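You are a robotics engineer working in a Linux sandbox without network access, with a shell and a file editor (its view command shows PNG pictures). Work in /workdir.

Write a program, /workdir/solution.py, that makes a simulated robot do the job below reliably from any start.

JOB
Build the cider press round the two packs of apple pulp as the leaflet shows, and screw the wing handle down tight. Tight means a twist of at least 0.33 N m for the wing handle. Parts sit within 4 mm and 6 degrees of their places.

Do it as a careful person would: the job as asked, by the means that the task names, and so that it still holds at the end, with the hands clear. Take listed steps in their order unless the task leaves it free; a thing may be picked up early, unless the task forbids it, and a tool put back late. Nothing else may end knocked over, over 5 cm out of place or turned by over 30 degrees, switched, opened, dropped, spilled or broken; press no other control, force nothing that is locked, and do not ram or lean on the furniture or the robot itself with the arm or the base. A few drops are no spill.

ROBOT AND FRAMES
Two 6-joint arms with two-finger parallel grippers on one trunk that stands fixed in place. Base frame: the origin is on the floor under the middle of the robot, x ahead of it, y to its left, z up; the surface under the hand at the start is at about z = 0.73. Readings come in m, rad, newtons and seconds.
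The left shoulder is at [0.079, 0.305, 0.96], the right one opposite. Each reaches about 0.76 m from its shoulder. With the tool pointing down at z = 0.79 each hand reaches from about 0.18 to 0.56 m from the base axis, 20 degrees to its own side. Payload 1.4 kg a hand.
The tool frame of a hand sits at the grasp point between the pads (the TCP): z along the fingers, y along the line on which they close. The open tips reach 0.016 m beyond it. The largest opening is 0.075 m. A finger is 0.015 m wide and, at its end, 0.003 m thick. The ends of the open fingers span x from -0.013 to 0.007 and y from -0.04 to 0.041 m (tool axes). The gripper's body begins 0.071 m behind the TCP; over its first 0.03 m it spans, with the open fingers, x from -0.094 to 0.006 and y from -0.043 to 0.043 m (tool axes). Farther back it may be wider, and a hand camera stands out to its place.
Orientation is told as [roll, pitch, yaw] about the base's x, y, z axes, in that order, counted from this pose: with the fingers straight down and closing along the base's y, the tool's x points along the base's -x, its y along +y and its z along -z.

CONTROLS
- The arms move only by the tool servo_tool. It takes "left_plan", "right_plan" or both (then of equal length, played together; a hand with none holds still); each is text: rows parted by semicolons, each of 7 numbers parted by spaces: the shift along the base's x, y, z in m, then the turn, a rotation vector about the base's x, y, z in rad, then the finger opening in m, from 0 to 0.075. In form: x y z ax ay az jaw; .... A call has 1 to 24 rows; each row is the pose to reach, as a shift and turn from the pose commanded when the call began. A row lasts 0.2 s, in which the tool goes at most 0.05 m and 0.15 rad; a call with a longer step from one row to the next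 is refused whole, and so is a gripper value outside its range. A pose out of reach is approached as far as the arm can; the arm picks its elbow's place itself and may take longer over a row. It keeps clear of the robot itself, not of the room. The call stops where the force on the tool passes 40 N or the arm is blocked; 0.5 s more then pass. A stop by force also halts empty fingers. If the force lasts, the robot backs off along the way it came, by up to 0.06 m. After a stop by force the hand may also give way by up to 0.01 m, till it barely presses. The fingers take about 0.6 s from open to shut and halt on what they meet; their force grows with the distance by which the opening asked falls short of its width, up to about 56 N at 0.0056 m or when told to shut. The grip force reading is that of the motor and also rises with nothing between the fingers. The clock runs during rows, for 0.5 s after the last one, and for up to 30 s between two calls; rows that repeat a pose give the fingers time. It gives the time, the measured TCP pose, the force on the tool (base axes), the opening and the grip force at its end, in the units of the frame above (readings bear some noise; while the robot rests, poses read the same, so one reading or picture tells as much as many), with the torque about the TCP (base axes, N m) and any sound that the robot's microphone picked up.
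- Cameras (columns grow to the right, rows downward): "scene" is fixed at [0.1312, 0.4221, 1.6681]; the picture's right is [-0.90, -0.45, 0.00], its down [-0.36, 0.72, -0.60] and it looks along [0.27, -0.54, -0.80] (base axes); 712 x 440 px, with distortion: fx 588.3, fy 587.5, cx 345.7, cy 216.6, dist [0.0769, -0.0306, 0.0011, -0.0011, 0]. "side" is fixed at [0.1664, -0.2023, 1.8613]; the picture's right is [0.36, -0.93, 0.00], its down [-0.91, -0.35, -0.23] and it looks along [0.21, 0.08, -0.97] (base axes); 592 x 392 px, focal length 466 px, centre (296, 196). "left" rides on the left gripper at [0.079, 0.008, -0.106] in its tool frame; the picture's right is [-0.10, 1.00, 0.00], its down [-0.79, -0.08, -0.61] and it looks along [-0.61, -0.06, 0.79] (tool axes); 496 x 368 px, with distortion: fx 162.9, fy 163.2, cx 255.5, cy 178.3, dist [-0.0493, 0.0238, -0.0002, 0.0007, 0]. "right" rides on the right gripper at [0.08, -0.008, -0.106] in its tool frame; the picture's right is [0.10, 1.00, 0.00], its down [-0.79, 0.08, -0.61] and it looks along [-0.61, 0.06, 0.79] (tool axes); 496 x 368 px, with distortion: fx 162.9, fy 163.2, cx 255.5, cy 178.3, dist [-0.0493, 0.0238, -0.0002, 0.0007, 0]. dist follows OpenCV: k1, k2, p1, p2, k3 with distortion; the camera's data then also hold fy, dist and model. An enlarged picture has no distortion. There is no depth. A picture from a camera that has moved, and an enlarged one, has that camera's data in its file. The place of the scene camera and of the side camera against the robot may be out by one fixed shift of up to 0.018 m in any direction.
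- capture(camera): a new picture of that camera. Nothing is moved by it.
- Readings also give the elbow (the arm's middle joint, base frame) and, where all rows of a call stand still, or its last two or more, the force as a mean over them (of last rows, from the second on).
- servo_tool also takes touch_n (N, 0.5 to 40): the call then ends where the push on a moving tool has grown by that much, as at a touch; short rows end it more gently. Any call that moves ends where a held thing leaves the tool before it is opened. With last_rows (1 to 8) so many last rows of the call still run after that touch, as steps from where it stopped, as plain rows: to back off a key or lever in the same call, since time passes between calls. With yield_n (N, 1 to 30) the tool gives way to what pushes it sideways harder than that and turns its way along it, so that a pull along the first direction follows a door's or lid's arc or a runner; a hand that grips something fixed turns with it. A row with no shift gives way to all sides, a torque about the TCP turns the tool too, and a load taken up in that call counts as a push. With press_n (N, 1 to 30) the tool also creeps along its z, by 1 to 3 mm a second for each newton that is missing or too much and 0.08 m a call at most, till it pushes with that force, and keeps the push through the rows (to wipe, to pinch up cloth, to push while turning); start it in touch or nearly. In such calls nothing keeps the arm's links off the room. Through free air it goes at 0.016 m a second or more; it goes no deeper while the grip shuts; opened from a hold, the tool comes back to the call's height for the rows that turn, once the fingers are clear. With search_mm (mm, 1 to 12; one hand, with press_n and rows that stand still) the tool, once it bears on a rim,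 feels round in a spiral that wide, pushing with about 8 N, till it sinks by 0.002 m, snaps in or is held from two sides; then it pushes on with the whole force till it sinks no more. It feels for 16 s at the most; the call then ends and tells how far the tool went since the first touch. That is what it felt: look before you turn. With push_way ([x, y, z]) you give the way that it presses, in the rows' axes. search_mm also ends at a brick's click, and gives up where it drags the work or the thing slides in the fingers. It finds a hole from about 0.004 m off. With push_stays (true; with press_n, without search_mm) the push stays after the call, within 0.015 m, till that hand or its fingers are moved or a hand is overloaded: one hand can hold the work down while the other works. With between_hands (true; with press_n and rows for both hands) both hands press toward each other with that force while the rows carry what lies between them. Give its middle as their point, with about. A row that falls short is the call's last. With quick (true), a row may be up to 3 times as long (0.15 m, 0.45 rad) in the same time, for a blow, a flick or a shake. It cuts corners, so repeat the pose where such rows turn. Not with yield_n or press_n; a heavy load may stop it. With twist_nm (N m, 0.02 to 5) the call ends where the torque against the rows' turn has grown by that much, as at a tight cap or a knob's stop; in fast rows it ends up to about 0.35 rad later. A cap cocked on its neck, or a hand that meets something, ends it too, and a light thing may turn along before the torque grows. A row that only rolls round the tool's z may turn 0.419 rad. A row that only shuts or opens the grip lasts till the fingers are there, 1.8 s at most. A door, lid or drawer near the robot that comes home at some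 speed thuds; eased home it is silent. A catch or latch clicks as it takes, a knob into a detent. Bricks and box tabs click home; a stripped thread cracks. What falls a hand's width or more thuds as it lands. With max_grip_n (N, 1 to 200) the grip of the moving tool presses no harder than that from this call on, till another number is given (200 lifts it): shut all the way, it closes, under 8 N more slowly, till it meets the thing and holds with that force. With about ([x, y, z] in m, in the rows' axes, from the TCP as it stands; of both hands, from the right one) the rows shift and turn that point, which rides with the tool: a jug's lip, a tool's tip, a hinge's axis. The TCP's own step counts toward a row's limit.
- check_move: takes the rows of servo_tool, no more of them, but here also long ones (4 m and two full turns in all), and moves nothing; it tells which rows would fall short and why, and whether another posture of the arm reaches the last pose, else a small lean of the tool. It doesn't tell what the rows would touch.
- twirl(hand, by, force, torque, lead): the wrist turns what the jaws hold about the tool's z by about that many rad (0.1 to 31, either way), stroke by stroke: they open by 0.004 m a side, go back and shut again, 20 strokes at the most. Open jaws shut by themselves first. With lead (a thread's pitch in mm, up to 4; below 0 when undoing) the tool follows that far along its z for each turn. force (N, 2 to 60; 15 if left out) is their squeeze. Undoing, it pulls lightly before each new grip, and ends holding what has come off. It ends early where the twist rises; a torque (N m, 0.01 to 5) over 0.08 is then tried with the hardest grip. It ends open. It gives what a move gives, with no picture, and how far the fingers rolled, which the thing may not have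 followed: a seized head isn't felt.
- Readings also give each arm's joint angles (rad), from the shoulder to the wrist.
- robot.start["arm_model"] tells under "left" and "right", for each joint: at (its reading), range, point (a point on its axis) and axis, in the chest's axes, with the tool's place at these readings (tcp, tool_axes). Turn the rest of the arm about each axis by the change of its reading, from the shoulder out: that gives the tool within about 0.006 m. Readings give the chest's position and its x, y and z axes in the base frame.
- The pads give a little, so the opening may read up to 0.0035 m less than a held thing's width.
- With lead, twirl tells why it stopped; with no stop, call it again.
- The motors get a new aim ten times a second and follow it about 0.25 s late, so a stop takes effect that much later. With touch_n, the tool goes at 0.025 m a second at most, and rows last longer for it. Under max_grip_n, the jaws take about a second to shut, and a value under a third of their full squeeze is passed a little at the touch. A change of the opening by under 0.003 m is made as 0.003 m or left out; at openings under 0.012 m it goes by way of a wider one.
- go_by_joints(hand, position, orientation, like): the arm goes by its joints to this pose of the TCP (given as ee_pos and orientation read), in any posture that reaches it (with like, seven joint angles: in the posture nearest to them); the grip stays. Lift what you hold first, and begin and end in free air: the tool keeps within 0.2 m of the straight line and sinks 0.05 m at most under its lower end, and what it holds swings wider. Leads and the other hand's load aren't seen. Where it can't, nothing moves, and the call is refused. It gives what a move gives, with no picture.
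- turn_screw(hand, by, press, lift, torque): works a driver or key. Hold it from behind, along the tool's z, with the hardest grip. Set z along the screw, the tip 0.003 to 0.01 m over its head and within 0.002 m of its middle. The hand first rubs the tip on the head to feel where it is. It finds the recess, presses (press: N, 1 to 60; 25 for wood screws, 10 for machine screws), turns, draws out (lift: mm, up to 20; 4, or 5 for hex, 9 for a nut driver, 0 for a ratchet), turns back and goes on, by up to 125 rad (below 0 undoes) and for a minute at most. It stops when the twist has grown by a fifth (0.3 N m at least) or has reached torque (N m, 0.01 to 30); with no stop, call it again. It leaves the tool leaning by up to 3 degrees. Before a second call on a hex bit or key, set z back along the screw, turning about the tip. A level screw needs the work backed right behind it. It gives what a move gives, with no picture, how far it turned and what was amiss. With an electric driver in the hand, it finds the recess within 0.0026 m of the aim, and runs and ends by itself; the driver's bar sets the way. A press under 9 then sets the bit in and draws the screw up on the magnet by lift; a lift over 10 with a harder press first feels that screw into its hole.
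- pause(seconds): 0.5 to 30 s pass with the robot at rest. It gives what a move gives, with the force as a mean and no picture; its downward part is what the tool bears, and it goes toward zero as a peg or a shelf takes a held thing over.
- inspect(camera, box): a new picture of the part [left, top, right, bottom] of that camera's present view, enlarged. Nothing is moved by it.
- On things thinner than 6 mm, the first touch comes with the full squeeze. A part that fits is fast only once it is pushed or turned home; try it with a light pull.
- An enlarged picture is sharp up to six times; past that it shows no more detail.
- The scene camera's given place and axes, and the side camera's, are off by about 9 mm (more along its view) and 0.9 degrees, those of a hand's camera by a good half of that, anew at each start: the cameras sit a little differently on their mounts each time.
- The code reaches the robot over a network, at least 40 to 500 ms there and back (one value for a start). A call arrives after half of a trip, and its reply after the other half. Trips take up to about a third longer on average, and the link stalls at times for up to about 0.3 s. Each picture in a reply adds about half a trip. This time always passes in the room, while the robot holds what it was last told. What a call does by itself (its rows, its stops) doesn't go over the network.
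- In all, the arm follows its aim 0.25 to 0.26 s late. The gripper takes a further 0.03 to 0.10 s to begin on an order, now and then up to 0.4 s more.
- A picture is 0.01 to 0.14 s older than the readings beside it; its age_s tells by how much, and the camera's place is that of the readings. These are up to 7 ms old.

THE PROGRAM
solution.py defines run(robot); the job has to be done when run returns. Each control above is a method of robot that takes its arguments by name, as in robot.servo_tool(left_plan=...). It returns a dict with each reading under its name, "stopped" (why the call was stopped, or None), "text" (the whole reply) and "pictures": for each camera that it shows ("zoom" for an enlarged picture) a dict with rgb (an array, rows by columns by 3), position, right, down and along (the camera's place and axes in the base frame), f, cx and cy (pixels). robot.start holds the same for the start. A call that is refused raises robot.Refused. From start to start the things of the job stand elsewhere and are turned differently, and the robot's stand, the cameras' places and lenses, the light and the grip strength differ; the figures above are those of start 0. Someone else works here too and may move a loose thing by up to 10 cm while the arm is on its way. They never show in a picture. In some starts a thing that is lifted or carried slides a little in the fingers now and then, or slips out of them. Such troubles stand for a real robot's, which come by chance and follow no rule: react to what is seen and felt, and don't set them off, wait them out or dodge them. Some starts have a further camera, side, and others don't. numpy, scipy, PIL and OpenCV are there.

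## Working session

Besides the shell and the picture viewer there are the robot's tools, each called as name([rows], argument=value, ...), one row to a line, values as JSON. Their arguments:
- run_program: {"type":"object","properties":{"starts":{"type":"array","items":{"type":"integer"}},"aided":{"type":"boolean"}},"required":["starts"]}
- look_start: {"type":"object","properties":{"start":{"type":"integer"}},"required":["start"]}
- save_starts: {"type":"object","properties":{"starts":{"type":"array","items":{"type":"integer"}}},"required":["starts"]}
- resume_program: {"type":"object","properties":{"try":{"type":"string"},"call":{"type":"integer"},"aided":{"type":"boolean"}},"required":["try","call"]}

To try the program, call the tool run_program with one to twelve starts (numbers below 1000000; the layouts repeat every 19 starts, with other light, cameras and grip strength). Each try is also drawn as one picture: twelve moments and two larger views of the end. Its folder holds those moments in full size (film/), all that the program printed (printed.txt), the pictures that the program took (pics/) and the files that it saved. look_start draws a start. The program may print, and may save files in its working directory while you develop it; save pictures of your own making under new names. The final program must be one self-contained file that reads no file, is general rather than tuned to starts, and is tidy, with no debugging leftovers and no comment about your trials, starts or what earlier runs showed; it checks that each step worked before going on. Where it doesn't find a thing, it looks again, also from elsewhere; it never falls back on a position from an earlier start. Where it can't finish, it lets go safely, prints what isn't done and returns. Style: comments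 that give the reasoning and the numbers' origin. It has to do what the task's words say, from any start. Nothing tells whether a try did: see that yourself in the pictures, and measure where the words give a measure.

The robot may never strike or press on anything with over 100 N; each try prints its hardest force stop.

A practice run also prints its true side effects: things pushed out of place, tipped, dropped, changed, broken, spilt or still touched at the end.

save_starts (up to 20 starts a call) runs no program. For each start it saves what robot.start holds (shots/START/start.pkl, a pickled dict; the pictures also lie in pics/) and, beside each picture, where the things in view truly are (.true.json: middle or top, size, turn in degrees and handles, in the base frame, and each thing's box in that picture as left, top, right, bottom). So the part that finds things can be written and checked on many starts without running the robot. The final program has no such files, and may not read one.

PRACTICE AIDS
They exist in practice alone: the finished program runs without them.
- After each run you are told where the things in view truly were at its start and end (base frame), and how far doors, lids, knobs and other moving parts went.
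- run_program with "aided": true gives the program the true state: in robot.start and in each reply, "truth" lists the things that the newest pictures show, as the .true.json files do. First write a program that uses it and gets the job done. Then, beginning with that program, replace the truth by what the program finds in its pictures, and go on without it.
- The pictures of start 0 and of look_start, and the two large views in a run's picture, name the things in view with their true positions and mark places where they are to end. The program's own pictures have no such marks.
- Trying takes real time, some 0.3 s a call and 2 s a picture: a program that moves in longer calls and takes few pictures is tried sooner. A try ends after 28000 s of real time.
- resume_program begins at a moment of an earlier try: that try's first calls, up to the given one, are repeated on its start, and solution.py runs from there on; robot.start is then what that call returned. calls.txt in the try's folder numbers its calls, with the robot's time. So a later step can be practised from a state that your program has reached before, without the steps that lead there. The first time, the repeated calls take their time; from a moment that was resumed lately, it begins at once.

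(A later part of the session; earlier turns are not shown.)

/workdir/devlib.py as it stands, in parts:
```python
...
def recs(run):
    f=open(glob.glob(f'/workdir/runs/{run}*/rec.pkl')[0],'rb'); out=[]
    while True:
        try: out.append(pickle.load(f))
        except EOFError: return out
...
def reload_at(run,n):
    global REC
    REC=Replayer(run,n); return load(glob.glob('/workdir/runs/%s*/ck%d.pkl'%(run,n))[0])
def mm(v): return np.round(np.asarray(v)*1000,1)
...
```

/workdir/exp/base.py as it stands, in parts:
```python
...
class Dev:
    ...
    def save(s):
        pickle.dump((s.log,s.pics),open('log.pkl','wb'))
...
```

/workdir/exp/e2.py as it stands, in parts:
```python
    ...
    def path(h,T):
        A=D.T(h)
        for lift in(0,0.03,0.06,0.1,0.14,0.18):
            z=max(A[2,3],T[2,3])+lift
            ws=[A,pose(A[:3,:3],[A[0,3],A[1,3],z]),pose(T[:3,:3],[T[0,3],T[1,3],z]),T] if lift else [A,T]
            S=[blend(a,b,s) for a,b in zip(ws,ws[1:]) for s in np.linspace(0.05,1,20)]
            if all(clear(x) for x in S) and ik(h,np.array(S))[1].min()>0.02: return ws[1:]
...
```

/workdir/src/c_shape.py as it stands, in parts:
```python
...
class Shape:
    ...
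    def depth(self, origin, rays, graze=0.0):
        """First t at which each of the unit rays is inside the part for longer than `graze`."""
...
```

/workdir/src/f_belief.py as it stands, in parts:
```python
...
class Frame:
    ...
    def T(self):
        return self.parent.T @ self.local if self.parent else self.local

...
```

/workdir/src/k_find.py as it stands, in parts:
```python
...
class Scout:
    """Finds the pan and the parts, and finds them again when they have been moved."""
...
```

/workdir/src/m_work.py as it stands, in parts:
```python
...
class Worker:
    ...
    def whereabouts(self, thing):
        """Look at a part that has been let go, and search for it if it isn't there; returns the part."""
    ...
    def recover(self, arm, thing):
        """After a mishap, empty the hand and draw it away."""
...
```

```bash
cd /workdir && ls runs/039_start2 | head -40; ls runs/039_start2/film | head -30; du -sh runs; df -h /workdir | tail -1; for s in 1 2 3 5; do echo == $s; W=170 ./lg 039_start$s TROUBLE | head -60; done
```

```text
calls.txt
ck181.pkl
ck290.pkl
ck351.pkl
ck487.pkl
ck666.pkl
ck882.pkl
film
film.png
log.txt
ov
pics
printed.txt
rec.pkl
solution.py
00_0s.png
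01_54s.png
02_95s.png
03_187s.png
04_297s.png
05_464s.png
06_644s.png
07_892s.png
08_1111s.png
09_1368s.png
10_1600s.png
11_1888s.png
4.5G	runs
/dev/vda        252G  6.3G   75G   8% /
== 1
168 TROUBLE DROPPED stave row 5 from [0.449 0.181 0.961] up [-0.14 -0.19  0.97] gap 0.0
168 TROUBLE the right arm was stopped: dropped held True gap 0.0 at [0.449 0.181 0.961] t 356.9
207 TROUBLE over: found anew moved [  59.1  101.1 -164.5] up [-0.01  0.    1.  ]
229 TROUBLE the stave is not in the fingers as it was held True gap 8.5 at [0.507 0.278 0.834] t 459.7
257 TROUBLE over: found anew moved [ -1.1   1.9 -79.7] up [ 0.01 -0.    1.  ]
274 TROUBLE the fingers have missed the stave held False gap 32.9 at [0.51  0.282 0.795] t 536.7
360 TROUBLE over: found anew moved [-54.1   0.9  -9.3] up [0.02 0.01 1.  ]
368 TROUBLE the stave is not where it was held False gap 32.9 at [0.455 0.283 0.786] t 722.5
376 TROUBLE the stave is not where it was held False gap 32.9 at [0.455 0.282 0.786] t 731.3
396 TROUBLE no free way for the right arm held True gap 8.9 at [0.456 0.278 0.825] t 754.4
520 TROUBLE over: found anew moved [108.3  52.5  -1. ] up [-0.02  0.    1.  ]
525 TROUBLE the stave is not where it was held False gap 32.9 at [0.507 0.28  0.794] t 970.3
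541 TROUBLE over: found anew moved [0.4 1.7 1.4] up [0.   0.01 1.  ]
546 TROUBLE the stave is not where it was held False gap 32.9 at [0.507 0.281 0.795] t 1000.8
555 TROUBLE the stave is not where it was held False gap 32.9 at [0.508 0.282 0.792] t 1015.3
572 TROUBLE the fingers have missed the stave held False gap 32.9 at [0.508 0.282 0.794] t 1042.9
594 TROUBLE the fingers have missed the stave held False gap 32.9 at [0.508 0.281 0.795] t 1067.4
609 TROUBLE the fingers have missed the stave held False gap 32.9 at [0.509 0.282 0.795] t 1091.5
617 TROUBLE over: same moved [ -1.3 -42.    1.7] up [-0.01  0.    1.  ]
632 TROUBLE no free way for the left arm held True gap 41.1 at [0.506 0.241 0.838] t 1124.7
693 TROUBLE the stave is not where it was held False gap 64.0 at [0.453 0.24  0.795] t 1229.9
784 TROUBLE over: found anew moved [ -4.6 -11.5  -4.7] up [ 0.09 -0.03  1.  ]
790 TROUBLE the stave is not where it was held False gap 64.0 at [0.449 0.229 0.79 ] t 1424.0
871 TROUBLE over: found anew moved [-12.6  29.2  -2.4] up [-0.11 -0.    0.99]
875 TROUBLE the stave is not where it was held False gap 64.0 at [0.436 0.258 0.788] t 1586.5
967 TROUBLE over: found anew moved [-0.2  0.2 -5.7] up [-0.07 -0.    1.  ]
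972 TROUBLE the stave is not where it was held False gap 64.0 at [0.436 0.258 0.782] t 1786.2
979 TROUBLE over: same moved [-12.6   2.8  -0.3] up [ 0.21 -0.06  0.98]
985 TROUBLE the stave is not where it was held False gap 32.9 at [0.423 0.261 0.782] t 1807.7
1088 TROUBLE UNRECOVERED stave not to be seen: stave
1103 TROUBLE DROPPED stave row 3 from [0.379 0.29  0.908] up [0.04 0.08 1.  ] gap 0.0
1103 TROUBLE the right arm was stopped: dropped held True gap 0.0 at [0.379 0.29  0.908] t 2053.2
1199 TROUBLE over: found anew moved [  67.5  -60.4 -120.9] up [ 0.22 -0.03  0.98]
1206 TROUBLE the stave is not where it was held False gap 32.9 at [0.446 0.229 0.787] t 2288.7
1215 TROUBLE over: same moved [ 4.2 -0.1 10. ] up [-0.05  0.03  1.  ]
1222 TROUBLE the stave is not where it was held False gap 32.9 at [0.45  0.229 0.797] t 2316.3
1317 TROUBLE UNRECOVERED stave not to be seen: stave
1354 TROUBLE the stave is not where it was held False gap 64.4 at [0.508 0.241 0.795] t 2581.0
1370 TROUBLE over: found anew moved [-78.8  17.2 -12. ] up [-0.18  0.01  0.98]
1375 TROUBLE the stave is not where it was held False gap 64.4 at [0.43  0.258 0.783] t 2612.4
1471 TROUBLE over: found anew moved [16.  14.   6.6] up [ 0.22 -0.08  0.97]
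1486 TROUBLE the fingers have missed the stave held False gap 64.4 at [0.446 0.272 0.789] t 2854.7
1494 TROUBLE the stave is not where it was held False gap 64.4 at [0.446 0.272 0.79 ] t 2865.2
1509 TROUBLE over: found anew moved [54.4  6.8 -2.2] up [ 0.27 -0.01  0.96]
1514 TROUBLE the stave is not where it was held False gap 33.3 at [0.5   0.279 0.788] t 2893.9
1605 TROUBLE UNRECOVERED stave not to be seen: stave
1609 TROUBLE the stave is not where it was held False gap 33.3 at [0.509 0.331 0.795] t 3105.7
1703 TROUBLE over: found anew moved [-104.7  -66.8   -4.9] up [0.21 0.07 0.98]
1710 TROUBLE the stave is not where it was held False gap 32.9 at [0.404 0.264 0.79 ] t 3337.3
1806 TROUBLE over: found anew moved [43.   7.7 -5.4] up [ 0.23 -0.07  0.97]
1810 TROUBLE the stave is not where it was held False gap 33.3 at [0.447 0.273 0.785] t 3553.2
1901 TROUBLE over: found anew moved [-54.6  -5.5   5.2] up [ 0.18 -0.1   0.98]
1907 TROUBLE the stave is not where it was held False gap 32.9 at [0.392 0.267 0.79 ] t 3764.4
2006 TROUBLE over: found anew moved [ 97.1 -37.8  -1.8] up [-0.06 -0.02  1.  ]
2010 TROUBLE the stave is not where it was held False gap 33.3 at [0.489 0.229 0.788] t 4003.3
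2102 TROUBLE over: found anew moved [-53.6  29.4   0.7] up [-0.13  0.    0.99]
2109 TROUBLE the stave is not where it was held False gap 33.3 at [0.436 0.259 0.789] t 4219.8
2144 TROUBLE over: found anew moved [10.6 15.8 -1.3] up [ 0.23 -0.09  0.97]
2151 TROUBLE the stave is not where it was held False gap 32.9 at [0.446 0.275 0.788] t 4306.3
2187 TROUBLE over: found anew moved [-5.3 52.9  0.5] up [-0.04 -0.1   0.99]
== 2
181 TROUBLE DROPPED stave row 10 from [ 0.473 -0.062  0.859] up [0.01 0.01 1.  ] gap 0.0
181 TROUBLE the left arm was stopped: dropped held True gap 0.0 at [ 0.473 -0.062  0.859] t 308.0
277 TROUBLE UNRECOVERED stave not to be seen: stave
290 TROUBLE DROPPED stave row 7 from [0.512 0.157 0.839] up [ 0.01 -0.    1.  ] gap 0.0
290 TROUBLE the left arm was stopped: dropped held True gap 0.0 at [0.512 0.157 0.839] t 504.4
306 TROUBLE over: found anew moved [ -0.1   1.3 -43. ] up [-0.  0.  1.]
351 TROUBLE DROPPED stave row 5 from [0.489 0.073 0.857] up [ 0.   -0.01  1.  ] gap 0.0
351 TROUBLE the left arm was stopped: dropped held True gap 0.0 at [0.489 0.073 0.857] t 582.7
440 TROUBLE UNRECOVERED stave not to be seen: stave
452 TROUBLE the right arm was stopped: stopped in row 7 (right hand): the held thing left the tool; th held True gap 0.0 at [0.568 0.161 0.826] t 798.0
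471 TROUBLE over: found anew moved [  1.7   2.  -29.5] up [0.05 0.05 1.  ]
487 TROUBLE DROPPED stave row 7 from [0.569 0.159 0.84 ] up [0.05 0.03 1.  ] gap 0.0
487 TROUBLE the left arm was stopped: dropped held True gap 0.0 at [0.569 0.159 0.84 ] t 850.1
582 TROUBLE UNRECOVERED stave not to be seen: stave
666 TROUBLE DROPPED stave row 8 from [0.458 0.145 0.836] up [ 0.01 -0.    1.  ] gap 0.0
666 TROUBLE the left arm was stopped: dropped held True gap 0.0 at [0.458 0.145 0.836] t 1182.5
683 TROUBLE over: found anew moved [ 37.3  41.  -43.7] up [ 0.06 -0.06  1.  ]
690 TROUBLE the stave is not where it was held False gap 33.1 at [0.496 0.186 0.793] t 1229.5
785 TROUBLE UNRECOVERED stave not to be seen: stave
805 TROUBLE something holds the left hand back held True gap 41.0 at [0.474 0.139 0.829] t 1442.9
882 TROUBLE DROPPED hoop row 6 from [ 0.572 -0.371  0.79 ] up [-0.03  0.01  1.  ] gap 0.0
882 TROUBLE the right arm was stopped: dropped held True gap 0.0 at [ 0.572 -0.371  0.79 ] t 1547.6
890 TROUBLE over: same moved [ -3.8  -0.7 -31.3] up [0. 0. 1.]
1065 TROUBLE UNRECOVERED hoop not to be seen: hoop
== 3
210 TROUBLE DROPPED stave row 6 from [0.565 0.299 0.84 ] up [ 0.01 -0.    1.  ] gap 0.0
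210 TROUBLE the left arm was stopped: dropped held True gap 0.0 at [0.565 0.299 0.84 ] t 425.4
218 TROUBLE over: same moved [ -5.7  -4.7 -24.4] up [0.01 0.02 1.  ]
231 TROUBLE the fingers have missed the stave held False gap 63.6 at [0.559 0.295 0.816] t 449.8
248 TROUBLE the fingers have missed the stave held False gap 63.3 at [0.559 0.295 0.816] t 471.1
262 TROUBLE the fingers have missed the stave held False gap 63.9 at [0.559 0.295 0.815] t 487.9
279 TROUBLE the fingers have missed the stave held False gap 63.6 at [0.559 0.293 0.816] t 509.1
296 TROUBLE the fingers have missed the stave held False gap 63.3 at [0.559 0.293 0.816] t 531.0
313 TROUBLE the fingers have missed the stave held False gap 63.9 at [0.559 0.293 0.816] t 552.2
331 TROUBLE the fingers have missed the stave held False gap 63.6 at [0.559 0.293 0.816] t 575.3
349 TROUBLE the fingers have missed the stave held False gap 63.9 at [0.559 0.293 0.816] t 599.0
438 TROUBLE the stave won't go home held True gap 40.8 at [0.397 0.288 0.826] t 751.5
512 TROUBLE DROPPED stave row 6 from [0.399 0.388 0.835] up [-0.01  0.    1.  ] gap 0.0
512 TROUBLE the left arm was stopped: dropped held True gap 0.0 at [0.399 0.388 0.835] t 881.4
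608 TROUBLE UNRECOVERED stave not to be seen: stave
656 TROUBLE DROPPED stave row 7 from [0.507 0.388 0.836] up [-0.01 -0.01  1.  ] gap 0.0
656 TROUBLE the left arm was stopped: dropped held True gap 0.0 at [0.507 0.388 0.836] t 1171.6
751 TROUBLE UNRECOVERED stave not to be seen: stave
762 TROUBLE the left arm was stopped: stopped in row 7 (left hand): the held thing left the tool; the  held True gap 0.0 at [0.448 0.297 0.833] t 1400.3
781 TROUBLE the fingers have missed the stave held False gap 33.0 at [0.445 0.293 0.829] t 1424.0
799 TROUBLE the fingers have missed the stave held False gap 33.0 at [0.447 0.297 0.826] t 1446.2
819 TROUBLE the fingers have missed the stave held False gap 33.0 at [0.447 0.297 0.826] t 1470.1
838 TROUBLE the fingers have missed the stave held False gap 33.0 at [0.444 0.293 0.825] t 1494.1
846 TROUBLE the stave is not where it was held False gap 33.0 at [0.448 0.294 0.821] t 1505.1
853 TROUBLE over: same moved [  3.7   9.5 -12.5] up [0.01 0.02 1.  ]
865 TROUBLE DROPPED stave row 7 from [0.451 0.305 0.848] up [-0.   -0.02  1.  ] gap 0.0
865 TROUBLE the left arm was stopped: dropped held True gap 0.0 at [0.451 0.305 0.848] t 1534.5
942 TROUBLE over: found anew moved [-57.1 -26.1 -55.2] up [ 0.03 -0.03  1.  ]
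947 TROUBLE the stave is not where it was held False gap 33.0 at [0.395 0.278 0.793] t 1700.7
955 TROUBLE the stave is not where it was held False gap 33.0 at [0.394 0.277 0.794] t 1714.9
963 TROUBLE the stave is not where it was held False gap 33.0 at [0.394 0.277 0.793] t 1724.2
972 TROUBLE the stave is not where it was held False gap 33.0 at [0.394 0.278 0.793] t 1738.9
991 TROUBLE the fingers have missed the stave held False gap 33.0 at [0.394 0.279 0.792] t 1768.4
998 TROUBLE the stave is not where it was held False gap 33.0 at [0.393 0.275 0.793] t 1775.8
1008 TROUBLE the stave is not where it was held False gap 33.0 at [0.393 0.275 0.793] t 1793.2
1034 TROUBLE over: found anew moved [54.4 21.7  0.7] up [0.1  0.02 0.99]
1034 TROUBLE UNRECOVERED stave a stave could not be fitted
1039 TROUBLE the stave is not where it was held False gap 33.0 at [0.447 0.296 0.794] t 1851.2
1075 TROUBLE over: found anew moved [-0.8 11.1  4.1] up [ 0.09 -0.02  1.  ]
1080 TROUBLE the stave is not where it was held False gap 33.0 at [0.446 0.307 0.798] t 1929.5
1113 TROUBLE over: found anew moved [-0.2 -5.1  1.6] up [ 0.09 -0.1   0.99]
1119 TROUBLE the stave is not where it was held False gap 33.0 at [0.447 0.303 0.799] t 2003.5
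1156 TROUBLE UNRECOVERED stave the left arm was stopped: out of reach
1158 TROUBLE the right arm was stopped: out of reach held False gap 33.0 at [0.563 0.386 0.795] t 2080.5
1162 TROUBLE the right arm was stopped: out of reach held False gap 33.0 at [0.562 0.386 0.795] t 2088.3
1166 TROUBLE the right arm was stopped: out of reach held False gap 33.0 at [0.562 0.385 0.796] t 2096.0
1223 TROUBLE DROPPED hoop row 8 from [ 0.597 -0.041  1.048] up [-0.03 -0.47  0.88] gap 0.0
1223 TROUBLE the right arm was stopped: dropped held True gap 0.0 at [ 0.597 -0.041  1.048] t 2198.1
1387 TROUBLE UNRECOVERED hoop not to be seen: hoop
== 5
147 TROUBLE DROPPED stave row 8 from [0.442 0.268 0.837] up [-0.01 -0.    1.  ] gap 0.0
147 TROUBLE the right arm was stopped: dropped held True gap 0.0 at [0.442 0.268 0.837] t 256.6
156 TROUBLE the stave is not where it was held False gap 33.0 at [0.443 0.266 0.834] t 268.3
175 TROUBLE over: found anew moved [ -2.5   3.  -38.3] up [-0. -0.  1.]
204 TROUBLE something holds the left hand back held True gap 10.0 at [ 0.479 -0.058  0.833] t 348.5
281 TROUBLE DROPPED stave row 3 from [0.452 0.355 0.96 ] up [-0.    0.01  1.  ] gap 0.0
281 TROUBLE the left arm was stopped: dropped held True gap 0.0 at [0.452 0.355 0.96 ] t 473.6
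297 TROUBLE over: found anew moved [ -78.4   10.  -216.9] up [1.   0.01 0.  ]
297 TROUBLE UNRECOVERED stave no grip will bring a stave to its place
312 TROUBLE DROPPED stave row 5 from [0.497 0.264 0.844] up [-0.01 -0.01  1.  ] gap 0.0
312 TROUBLE the right arm was stopped: dropped held True gap 0.0 at [0.497 0.264 0.844] t 540.2
329 TROUBLE over: found anew moved [ -1.6  -1.4 -48.6] up [-0.  0.  1.]
337 TROUBLE something holds the right hand back held False gap 33.0 at [0.497 0.262 0.796] t 572.8
358 TROUBLE the stave has shifted too far in the fingers held True gap 10.0 at [ 0.529 -0.039  0.853] t 598.8
452 TROUBLE DROPPED stave row 11 from [0.446 0.052 0.959] up [-0.12 -0.03  0.99] gap 0.0
452 TROUBLE the left arm was stopped: dropped held True gap 0.0 at [0.446 0.052 0.959] t 734.9
468 TROUBLE over: found anew moved [  65.9   88.8 -219.8] up [ 1.    0.06 -0.06]
468 TROUBLE UNRECOVERED stave no grip will bring a stave to its place
623 TROUBLE DROPPED hoop row 8 from [ 0.542 -0.123  0.975] up [ 0.03 -0.03  1.  ] gap 0.0
623 TROUBLE the right arm was stopped: dropped held True gap 0.0 at [ 0.542 -0.123  0.975] t 987.7
767 TROUBLE over: found anew moved [   9.3  -36.4 -198.9] up [-0.23 -0.09  0.97]
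780 TROUBLE the fingers have missed the hoop held False gap 27.0 at [ 0.551 -0.159  0.776] t 1289.4
797 TROUBLE the fingers have missed the hoop held False gap 27.0 at [ 0.555 -0.159  0.777] t 1310.2
815 TROUBLE the fingers have missed the hoop held False gap 27.0 at [ 0.555 -0.159  0.776] t 1331.8
832 TROUBLE the fingers have missed the hoop held False gap 27.0 at [ 0.555 -0.159  0.777] t 1348.6
847 TROUBLE the fingers have missed the hoop held False gap 27.0 at [ 0.559 -0.16   0.776] t 1366.0
863 TROUBLE the fingers have missed the hoop held False gap 27.0 at [ 0.558 -0.16   0.776] t 1385.2
883 TROUBLE the fingers have missed the hoop held False gap 27.0 at [ 0.559 -0.16   0.776] t 1411.0
898 TROUBLE the fingers have missed the hoop held False gap 27.0 at [ 0.558 -0.16   0.776] t 1431.4
916 TROUBLE the fingers have missed the hoop held False gap 27.0 at [ 0.56  -0.16   0.777] t 1455.3
931 TROUBLE the fingers have missed the hoop held False gap 27.0 at [ 0.56  -0.16   0.776] t 1471.6
949 TROUBLE the fingers have missed the hoop held False gap 27.0 at [ 0.56  -0.16   0.776] t 1494.3
968 TROUBLE the fingers have missed the hoop held False gap 27.0 at [ 0.56  -0.16   0.776] t 1520.5
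976 TROUBLE over: same moved [  1.1   1.3 -11.5] up [0.08 0.03 1.  ]
988 TROUBLE the fingers have missed the hoop held False gap 27.0 at [ 0.561 -0.158  0.765] t 1540.9
992 TROUBLE UNRECOVERED hoop a hoop could not be fitted
```

```bash
cd /workdir && ls runs/039_start2/ov | sed -n '1,400p' | tr '\n' ' ' | cut -c1-1500; echo; cat runs/039_start2/printed.txt | tail -5; cat mont.py; cat exp/ckpt.py
```

```text
0002.jpg 0005.jpg 0006.jpg 0007.jpg 0008.jpg 0009.jpg 0010.jpg 0011.jpg 0012.jpg 0013.jpg 0014.jpg 0015.jpg 0018.jpg 0019.jpg 0022.jpg 0025.jpg 0026.jpg 0027.jpg 0028.jpg 0030.jpg 0031.jpg 0033.jpg 0035.jpg 0036.jpg 0040.jpg 0041.jpg 0043.jpg 0045.jpg 0046.jpg 0047.jpg 0049.jpg 0050.jpg 0051.jpg 0053.jpg 0054.jpg 0056.jpg 0057.jpg 0061.jpg 0064.jpg 0071.jpg 0072.jpg 0074.jpg 0075.jpg 0076.jpg 0079.jpg 0080.jpg 0081.jpg 0093.jpg 0094.jpg 0099.jpg 0103.jpg 0104.jpg 0108.jpg 0109.jpg 0112.jpg 0113.jpg 0115.jpg 0116.jpg 0128.jpg 0129.jpg 0130.jpg 0134.jpg 0135.jpg 0137.jpg 0138.jpg 0142.jpg 0143.jpg 0146.jpg 0147.jpg 0152.jpg 0153.jpg 0167.jpg 0168.jpg 0171.jpg 0174.jpg 0175.jpg 0179.jpg 0183.jpg 0184.jpg 0185.jpg 0186.jpg 0187.jpg 0188.jpg 0189.jpg 0192.jpg 0193.jpg 0195.jpg 0196.jpg 0198.jpg 0199.jpg 0201.jpg 0202.jpg 0203.jpg 0205.jpg 0206.jpg 0209.jpg 0210.jpg 0211.jpg 0214.jpg 0215.jpg 0218.jpg 0220.jpg 0222.jpg 0223.jpg 0224.jpg 0225.jpg 0227.jpg 0228.jpg 0230.jpg 0231.jpg 0233.jpg 0234.jpg 0238.jpg 0241.jpg 0244.jpg 0245.jpg 0246.jpg 0248.jpg 0249.jpg 0251.jpg 0252.jpg 0253.jpg 0255.jpg 0256.jpg 0261.jpg 0262.jpg 0264.jpg 0265.jpg 0266.jpg 0267.jpg 0269.jpg 0270.jpg 0271.jpg 0274.jpg 0275.jpg 0277.jpg 0281.jpg 0285.jpg 0286.jpg 0292.jpg 0293.jpg 0294.jpg 0295.jpg 0296.jpg 0297.jpg 0298.jpg 0300.jpg 0301.jpg 0302.jpg 0303.jpg 0305.jpg 0306.jpg 0309.jpg 0311.jpg 0317.jpg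 0319.jpg 0320.jpg 0322.jpg 0323.jpg 0336.jpg 0337.jpg 0340.jpg 0342.jpg 0349.jpg 0352.jpg 0353.jpg 0354.j

['stave LOST', 'stave ok', 'stave LOST', 'stave LOST', 'stave LOST', 'hoop LOST']
import sys, cv2, numpy as np
def mont(files, out, cols=2, scale=1.0, label=True):
    ims=[cv2.imread(f) if isinstance(f,str) else f for f in files]
    ims=[cv2.resize(i,None,fx=scale,fy=scale,interpolation=cv2.INTER_CUBIC if scale>1 else cv2.INTER_AREA) if scale!=1 else i.copy() for i in ims]
    h=max(i.shape[0] for i in ims); w=max(i.shape[1] for i in ims)
    rows=(len(ims)+cols-1)//cols
    M=np.zeros((rows*h,cols*w,3),np.uint8)
    for k,i in enumerate(ims):
        if label and isinstance(files[k],str):
            p=files[k].split('/'); cv2.putText(i,(p[1]+' ' if len(p)>2 else '')+p[-1][:-4],(3,12),0,0.45,(0,255,255),1)
        M[(k//cols)*h:(k//cols)*h+i.shape[0],(k%cols)*w:(k%cols)*w+i.shape[1]]=i
    cv2.imwrite(out,M)
if __name__=='__main__':
    mont(sys.argv[4:],sys.argv[1],int(sys.argv[2]),float(sys.argv[3]))
import pickle,copyreg,zlib
def _mine(c): return isinstance(c,type) and globals().get(c.__name__) is c and c.__module__==Arm.__module__
def _blank(c): return c.__new__(c)
def _view(d):
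    v=View.__new__(View); v.__dict__.update(d); v.rgb=cv2.imdecode(v.rgb,1); v.colour=colour_of(v.rgb); return v
def _named(kinds):
    d={'cls:'+k:v for k,v in globals().items() if _mine(v)}
    d.update({'PALM':PALM,'SH':SHOULDER,'STALK':STALK,'F1':FINGERS[1],'F-1':FINGERS[-1],**{'L%d'%j:s for j,s in LIMBS}})
    for k,v in kinds.items(): d['kind:'+k]=v; d['shape:'+k]=v.shape
    d['kinds']=kinds; d['robot']=globals().get('REC'); return d
class _Call:
    def __init__(s,f): s.f=f
    def __call__(s,*a): return s.f(*a)
_CALLS={'blank':_Call(_blank),'view':_Call(_view)}
def save(name,obj,cell):
    ids={id(v):k for k,v in {**_named(cell.kinds),**_CALLS}.items() if v is not None}
    class P(pickle.Pickler):
        def persistent_id(s,o): return ids.get(id(o))
        def reducer_override(s,o):
            if type(o) is View: return _CALLS['view'],({**o.__dict__,'fields':{},'colour':None,'rgb':cv2.imencode('.png',o.rgb)[1]},)
            if _mine(type(o)): return _CALLS['blank'],(type(o),),o.__dict__
            return NotImplemented
    with open(name,'wb') as f: P(f).dump(obj)
_KINDS=[]
def load(name):
    if not _KINDS: _KINDS.append(part_kinds())
    d={**_named(_KINDS[0]),**_CALLS}
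    class U(pickle.Unpickler):
        def persistent_load(s,k): return d.get(k)
    return U(open(name,'rb')).load()
```

View /workdir/runs/039_start2/film.png

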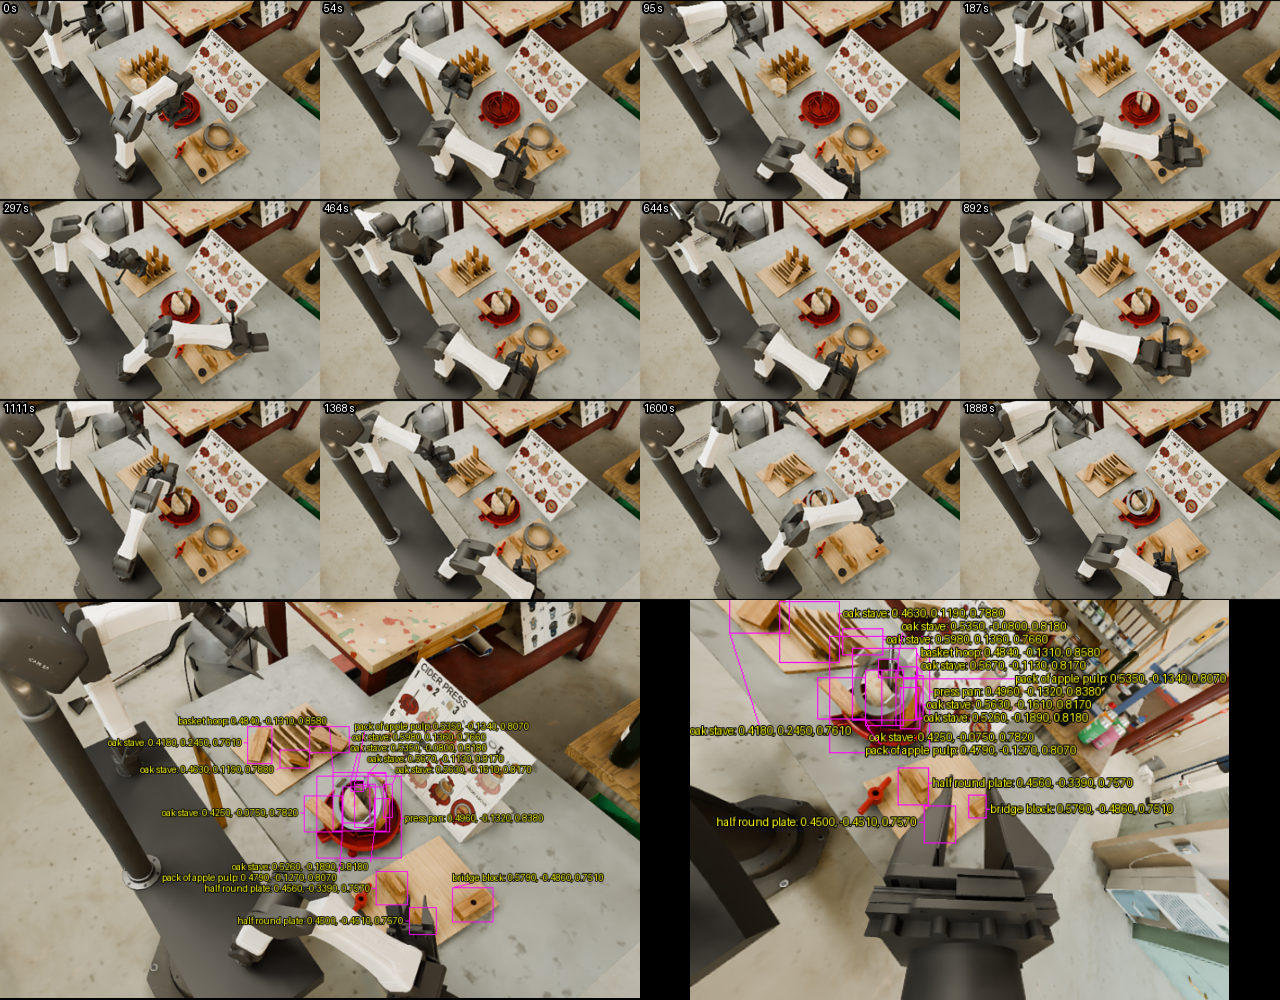

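```bash
cd /workdir && cat > /tmp/v1.py <<'E'
import sys; sys.path.insert(0,'/workdir')
from devlib import *
ims=[]
for run,drops in (('039_start1',[168,1103,2617,2929]),('039_start2',[181,351,487,666]),('039_start3',[210,512,656,865]),('039_start5',[281,452,623])):
    R=recs(run)
    for d in drops:
        ks=[k for k in range(d+8,min(d+22,len(R))) if R[k][0]=='inspect']
        k=ks[2] if len(ks)>2 else ks[0]
        print(run,d,[(k,R[k][1]['camera']) for k in ks])
    del R
E
python3 /tmp/v1.py
```

```text
039_start1 168 [(176, 'side'), (178, 'left'), (179, 'left'), (180, 'scene'), (182, 'left'), (183, 'left'), (186, 'side'), (189, 'left')]
039_start1 1103 [(1111, 'side'), (1113, 'left'), (1114, 'left'), (1116, 'left'), (1117, 'left'), (1120, 'scene'), (1121, 'side'), (1123, 'left'), (1124, 'left')]
039_start1 2617 [(2627, 'left'), (2628, 'left'), (2629, 'scene'), (2631, 'left'), (2632, 'left'), (2633, 'side'), (2636, 'left'), (2637, 'left'), (2638, 'scene')]
039_start1 2929 [(2937, 'side'), (2938, 'scene'), (2942, 'left'), (2943, 'side'), (2944, 'scene'), (2950, 'side')]
039_start2 181 [(189, 'side'), (192, 'right'), (193, 'right'), (195, 'right'), (196, 'right'), (198, 'scene'), (199, 'side'), (201, 'left'), (202, 'scene')]
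039_start2 351 [(360, 'left'), (361, 'left'), (362, 'scene'), (363, 'side'), (365, 'left'), (366, 'left'), (369, 'left'), (370, 'scene'), (371, 'side')]
039_start2 487 [(496, 'left'), (497, 'left'), (498, 'scene'), (499, 'side'), (502, 'left'), (505, 'left'), (506, 'left'), (507, 'scene')]
039_start2 666 [(675, 'left'), (676, 'left'), (677, 'side'), (679, 'left'), (680, 'left'), (683, 'scene')]
039_start3 210 [(218, 'side'), (221, 'left'), (222, 'scene'), (223, 'side'), (225, 'left'), (226, 'scene')]
039_start3 512 [(522, 'left'), (523, 'left'), (524, 'scene'), (525, 'side'), (527, 'left'), (528, 'left'), (530, 'left'), (531, 'left'), (532, 'scene')]
039_start3 656 [(666, 'left'), (667, 'left'), (668, 'side'), (671, 'left'), (672, 'left'), (673, 'scene'), (675, 'left'), (676, 'scene')]
039_start3 865 [(874, 'left'), (875, 'left'), (876, 'scene'), (877, 'side'), (880, 'left'), (881, 'left'), (883, 'left'), (884, 'scene')]
039_start5 281 [(291, 'left'), (292, 'left'), (293, 'scene'), (295, 'left'), (296, 'left'), (297, 'side'), (301, 'scene'), (302, 'right')]
039_start5 452 [(461, 'left'), (462, 'left'), (463, 'scene'), (464, 'side'), (467, 'left'), (468, 'left'), (472, 'left')]
039_start5 623 [(631, 'side'), (633, 'right'), (634, 'scene'), (635, 'side'), (637, 'right'), (638, 'right'), (640, 'right'), (641, 'right'), (642, 'scene'), (643, 'side')]
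```

```bash
cd /workdir && f(){ printf "runs/039_start%s/ov/%04d.jpg " $1 $2; }; python3 mont.py /tmp/m.png 4 0.52 $(f 1 179; f 1 1114; f 1 2628; f 1 2942; f 2 193; f 2 361; f 2 497; f 2 676; f 3 221; f 3 523; f 3 667; f 3 875; f 5 292; f 5 462; f 5 638; f 3 1240)  || ls runs/039_start3/ov | awk '$1>"1223"' | head
```

```text
(no output)
```

View /tmp/m.png

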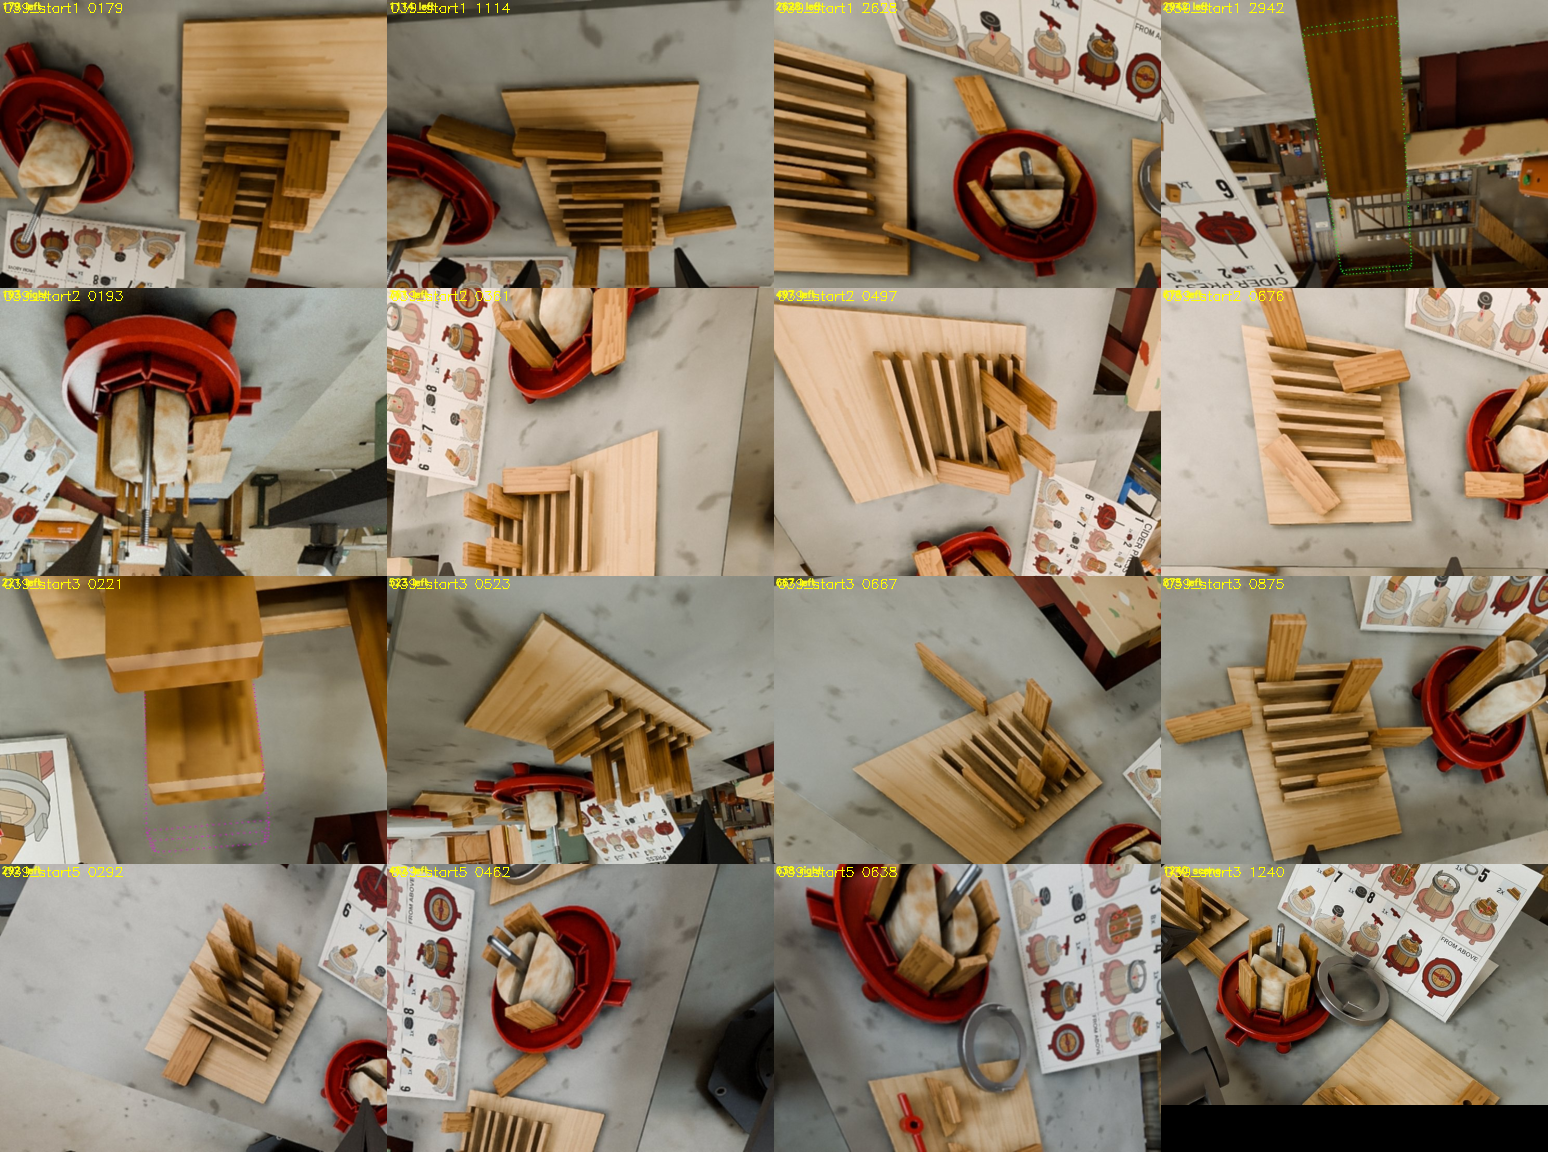

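```bash
cd /workdir && cp -r src /tmp/src_039 && mkdir -p drops && cat > /tmp/d1.py <<'E'
import sys; sys.path.insert(0,'/workdir')
import devlib as D
from devlib import *
run=sys.argv[1]
class Stop(Exception): pass
_id=Scout.identify; depth=[0]; cnt=[0]
def identify(self,shots,wanted,low,high,enough):
    if depth[0]==0:
        cnt[0]+=1
        save('drops/%s_%d_%d.pkl'%(run,N,cnt[0]),(W,shots,wanted,SPOT,STEPS),self.cell); print(run,N,cnt[0],len(shots),D.REC.n,flush=True)
        if cnt[0]==2: raise Stop
    depth[0]+=1
    try: return _id(self,shots,wanted,low,high,enough)
    finally: depth[0]-=1
Scout.identify=identify
for N in map(int,sys.argv[2:]):
    W,STEPS,arm,thing=reload_at(run,N); cnt[0]=0; SPOT=thing.T.copy()
    try:
        W.recover(arm,thing); t=W.whereabouts(thing); print(run,N,'ended',t is thing,mm(t.middle))
    except (Stop,AssertionError,Trouble) as e: print(run,N,'stop',repr(e))
E
(python3 /tmp/d1.py 039_start1 168 1103 2617 2929 3014; python3 /tmp/d1.py 039_start5 147 281 312 452 623) > /tmp/o1 2>&1 &
(python3 /tmp/d1.py 039_start2 181 290 351 487 666 882; python3 /tmp/d1.py 039_start3 210 512 656 865 1223) > /tmp/o2 2>&1; wait; cat /tmp/o1 /tmp/o2; ls -la drops | head -50; grep -h "not where it was" runs/02*/log.txt runs/03[0-8]*/log.txt | cut -c1-150; grep "found anew" runs/02*/log.txt runs/03[0-8]*/log.txt | cut -c1-150
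```

```text
039_start1 168 1 4 186
039_start1 168 2 8 197
039_start1 168 stop Stop()
039_start1 1103 1 4 1121
039_start1 1103 2 8 1130
039_start1 1103 stop Stop()
039_start1 2617 1 4 2633
039_start1 2617 2 8 2643
039_start1 2617 stop Stop()
039_start1 2929 ended True [565.6 329.6 840.4]
039_start1 3014 1 4 3030
039_start1 3014 ended False [ 518.9 -271.1  758.5]
039_start5 147 ended True [443.  267.2 834.8]
039_start5 281 1 4 297
039_start5 281 ended False [373.6 364.6 743.5]
039_start5 312 1 4 329
039_start5 312 ended False [494.9 262.8 795.8]
039_start5 452 1 4 468
039_start5 452 ended False [511.4 140.8 739.1]
039_start5 623 1 3 638
039_start5 623 2 7 646
039_start5 623 stop Stop()
039_start2 181 1 4 199
039_start2 181 2 7 206
039_start2 181 stop Stop()
039_start2 290 1 4 306
039_start2 290 ended False [511.8 158.8 796.1]
039_start2 351 1 4 366
039_start2 351 2 8 375
039_start2 351 stop Stop()
039_start2 487 1 3 502
039_start2 487 2 7 511
039_start2 487 stop Stop()
039_start2 666 1 4 683
039_start2 666 ended False [495.7 186.  792.5]
039_start2 882 ended True [ 568.2 -371.8  758.7]
039_start3 210 ended True [559.3 294.7 815.7]
039_start3 512 1 4 528
039_start3 512 2 8 536
039_start3 512 stop Stop()
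039_start3 656 1 4 673
039_start3 656 2 8 679
039_start3 656 stop Stop()
039_start3 865 1 4 881
039_start3 865 2 8 889
039_start3 865 stop Stop()
039_start3 1223 1 4 1240
039_start3 1223 2 8 1251
039_start3 1223 stop Stop()
total 111256
drwxr-xr-x  2 agent agent    4096 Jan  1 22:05 .
drwxr-xr-x 11 agent agent    4096 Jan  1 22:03 ..
-rw-r--r--  1 agent agent 3107966 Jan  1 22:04 039_start1_1103_1.pkl
-rw-r--r--  1 agent agent 4418569 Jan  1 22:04 039_start1_1103_2.pkl
-rw-r--r--  1 agent agent 3150130 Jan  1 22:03 039_start1_168_1.pkl
-rw-r--r--  1 agent agent 4487813 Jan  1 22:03 039_start1_168_2.pkl
-rw-r--r--  1 agent agent 3254021 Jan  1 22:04 039_start1_2617_1.pkl
-rw-r--r--  1 agent agent 4612958 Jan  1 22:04 039_start1_2617_2.pkl
-rw-r--r--  1 agent agent 3195444 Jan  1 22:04 039_start1_3014_1.pkl
-rw-r--r--  1 agent agent 3385136 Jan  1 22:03 039_start2_181_1.pkl
-rw-r--r--  1 agent agent 4439248 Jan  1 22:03 039_start2_181_2.pkl
-rw-r--r--  1 agent agent 3227556 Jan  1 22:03 039_start2_290_1.pkl
-rw-r--r--  1 agent agent 3344916 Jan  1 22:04 039_start2_351_1.pkl
-rw-r--r--  1 agent agent 4730451 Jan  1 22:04 039_start2_351_2.pkl
-rw-r--r--  1 agent agent 2966115 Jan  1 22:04 039_start2_487_1.pkl
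-rw-r--r--  1 agent agent 4347557 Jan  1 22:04 039_start2_487_2.pkl
-rw-r--r--  1 agent agent 3189695 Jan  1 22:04 039_start2_666_1.pkl
-rw-r--r--  1 agent agent 7695406 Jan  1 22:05 039_start3_1223_1.pkl
-rw-r--r--  1 agent agent 9120945 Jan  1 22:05 039_start3_1223_2.pkl
-rw-r--r--  1 agent agent 3217381 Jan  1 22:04 039_start3_512_1.pkl
-rw-r--r--  1 agent agent 4663590 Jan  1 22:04 039_start3_512_2.pkl
-rw-r--r--  1 agent agent 3228001 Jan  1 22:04 039_start3_656_1.pkl
-rw-r--r--  1 agent agent 4679063 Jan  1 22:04 039_start3_656_2.pkl
-rw-r--r--  1 agent agent 3271514 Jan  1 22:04 039_start3_865_1.pkl
-rw-r--r--  1 agent agent 4729270 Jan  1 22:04 039_start3_865_2.pkl
-rw-r--r--  1 agent agent 3241893 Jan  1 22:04 039_start5_281_1.pkl
-rw-r--r--  1 agent agent 3293474 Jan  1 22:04 039_start5_312_1.pkl
-rw-r--r--  1 agent agent 3340711 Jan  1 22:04 039_start5_452_1.pkl
-rw-r--r--  1 agent agent 3050045 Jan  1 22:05 039_start5_623_1.pkl
-rw-r--r--  1 agent agent 4475393 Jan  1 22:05 039_start5_623_2.pkl
<run_path>.Lost: the plate is not where it was
520 TROUBLE the plate is not where it was held False gap 74.9 at [ 0.458 -0.548  0.757] t 776.8
662 TROUBLE the wing is not where it was held False gap 52.5 at [ 0.382 -0.139  0.753] t 975.8
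512 TROUBLE the hoop is not where it was put held False gap 28.5 at [0.454 0.143 0.877] t 739.0
411 TROUBLE the stave is not where it was held False gap 64.1 at [0.627 0.549 0.795] t 612.3
538 TROUBLE the stave is not where it was held False gap 33.0 at [0.47  0.281 0.796] t 902.3
995 TROUBLE the collar is not where it was held False gap 58.4 at [ 0.338 -0.338  0.743] t 1602.5
548 TROUBLE the plate is not where it was held False gap 37.4 at [ 0.423 -0.194  0.757] t 857.7
504 TROUBLE the block is not where it was held False gap 58.1 at [ 0.539 -0.171  0.75 ] t 847.8
runs/027_start24/log.txt:201 TROUBLE over: found anew moved [ -72.3  119.4 -176. ] up [ 1.   -0.01 -0.  ]
runs/027_start25/log.txt:500 TROUBLE over: found anew moved [ -3.7   4.  -34.6] up [-0.  0.  1.]
runs/027_start27/log.txt:531 TROUBLE over: found anew moved [54.2 14.9 -0.1] up [ 0.03 -0.01  1.  ]
runs/027_start29/log.txt:103 TROUBLE over: found anew moved [  14.6   38.8 -108.8] up [-0.98 -0.19 -0.05]
runs/027_start30/log.txt:382 TROUBLE over: found anew moved [-73.6  -7.5 -86.6] up [1.   0.01 0.  ]
runs/027_start31/log.txt:    r=_rec(self,arm,thing); log('TROUBLE over:','same' if r is thing else 'found anew','moved',mm(r.middle-apply(was,r.shape.
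runs/027_start32/log.txt:425 TROUBLE over: found anew moved [-18.6 -10.6   2.7] up [ 0.02 -0.01  1.  ]
runs/032_start15/log.txt:109 TROUBLE over: found anew moved [-55.5  50.  -64.4] up [-0.99  0.16  0.  ]
runs/032_start15/log.txt:211 TROUBLE over: found anew moved [ -0.4  -1.6 -34.8] up [-0.  0.  1.]
runs/032_start18/log.txt:125 TROUBLE over: found anew moved [ -2.8  56.2 -35.3] up [ 1.    0.02 -0.  ]
runs/032_start18/log.txt:148 TROUBLE over: found anew moved [ -5.7  58.9 -34.8] up [1.   0.01 0.  ]
runs/032_start18/log.txt:172 TROUBLE over: found anew moved [ -7.   59.2 -35.1] up [1. 0. 0.]
runs/032_start18/log.txt:195 TROUBLE over: found anew moved [ -7.5  57.3 -35.1] up [ 1.    0.01 -0.  ]
runs/032_start4/log.txt:180 TROUBLE over: found anew moved [-61.3  -3.3 -35.2] up [1.   0.   0.01]
runs/032_start4/log.txt:206 TROUBLE over: found anew moved [-62.3  -4.3 -35.1] up [ 1. -0.  0.]
runs/032_start4/log.txt:230 TROUBLE over: found anew moved [-59.3  -4.3 -34.6] up [ 1.    0.01 -0.  ]
runs/032_start4/log.txt:616 TROUBLE over: found anew moved [-1.4 -1.1 -0.1] up [-0.09  0.    1.  ]
runs/032_start4/log.txt:1011 TROUBLE over: found anew moved [-32.5 -51.2  -7.8] up [0.   0.01 1.  ]
runs/032_start7/log.txt:564 TROUBLE over: found anew moved [29.7 89.2 -0.2] up [ 0.01 -0.01  1.  ]
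runs/034_start23/log.txt:187 TROUBLE over: found anew moved [-63.3  -0.6 -35.2] up [1. 0. 0.]
runs/034_start23/log.txt:248 TROUBLE over: found anew moved [-63.9  -2.  -35.2] up [ 1.    0.01 -0.01]
runs/034_start23/log.txt:305 TROUBLE over: found anew moved [-63.9  -2.4 -35.1] up [ 1.    0.01 -0.  ]
runs/034_start23/log.txt:364 TROUBLE over: found anew moved [-63.8  -3.2 -34.9] up [ 1.    0.01 -0.01]
runs/034_start23/log.txt:422 TROUBLE over: found anew moved [-63.7  -3.9 -35.2] up [ 1.  0. -0.]
runs/034_start23/log.txt:480 TROUBLE over: found anew moved [-64.9  -3.  -35.1] up [ 1.  0. -0.]
runs/034_start23/log.txt:538 TROUBLE over: found anew moved [-63.5  -3.5 -34.8] up [1.   0.01 0.  ]
runs/034_start35/log.txt:519 TROUBLE over: found anew moved [ 0.1 54.2 -0.2] up [ 0.   -0.01  1.  ]
runs/034_start37/log.txt:153 TROUBLE over: found anew moved [ -4.2  60.9 -36.3] up [ 1.   -0.02 -0.01]
runs/035_start23/log.txt:222 TROUBLE over: found anew moved [-64.2  -1.5 -35.2] up [ 1.  0. -0.]
```

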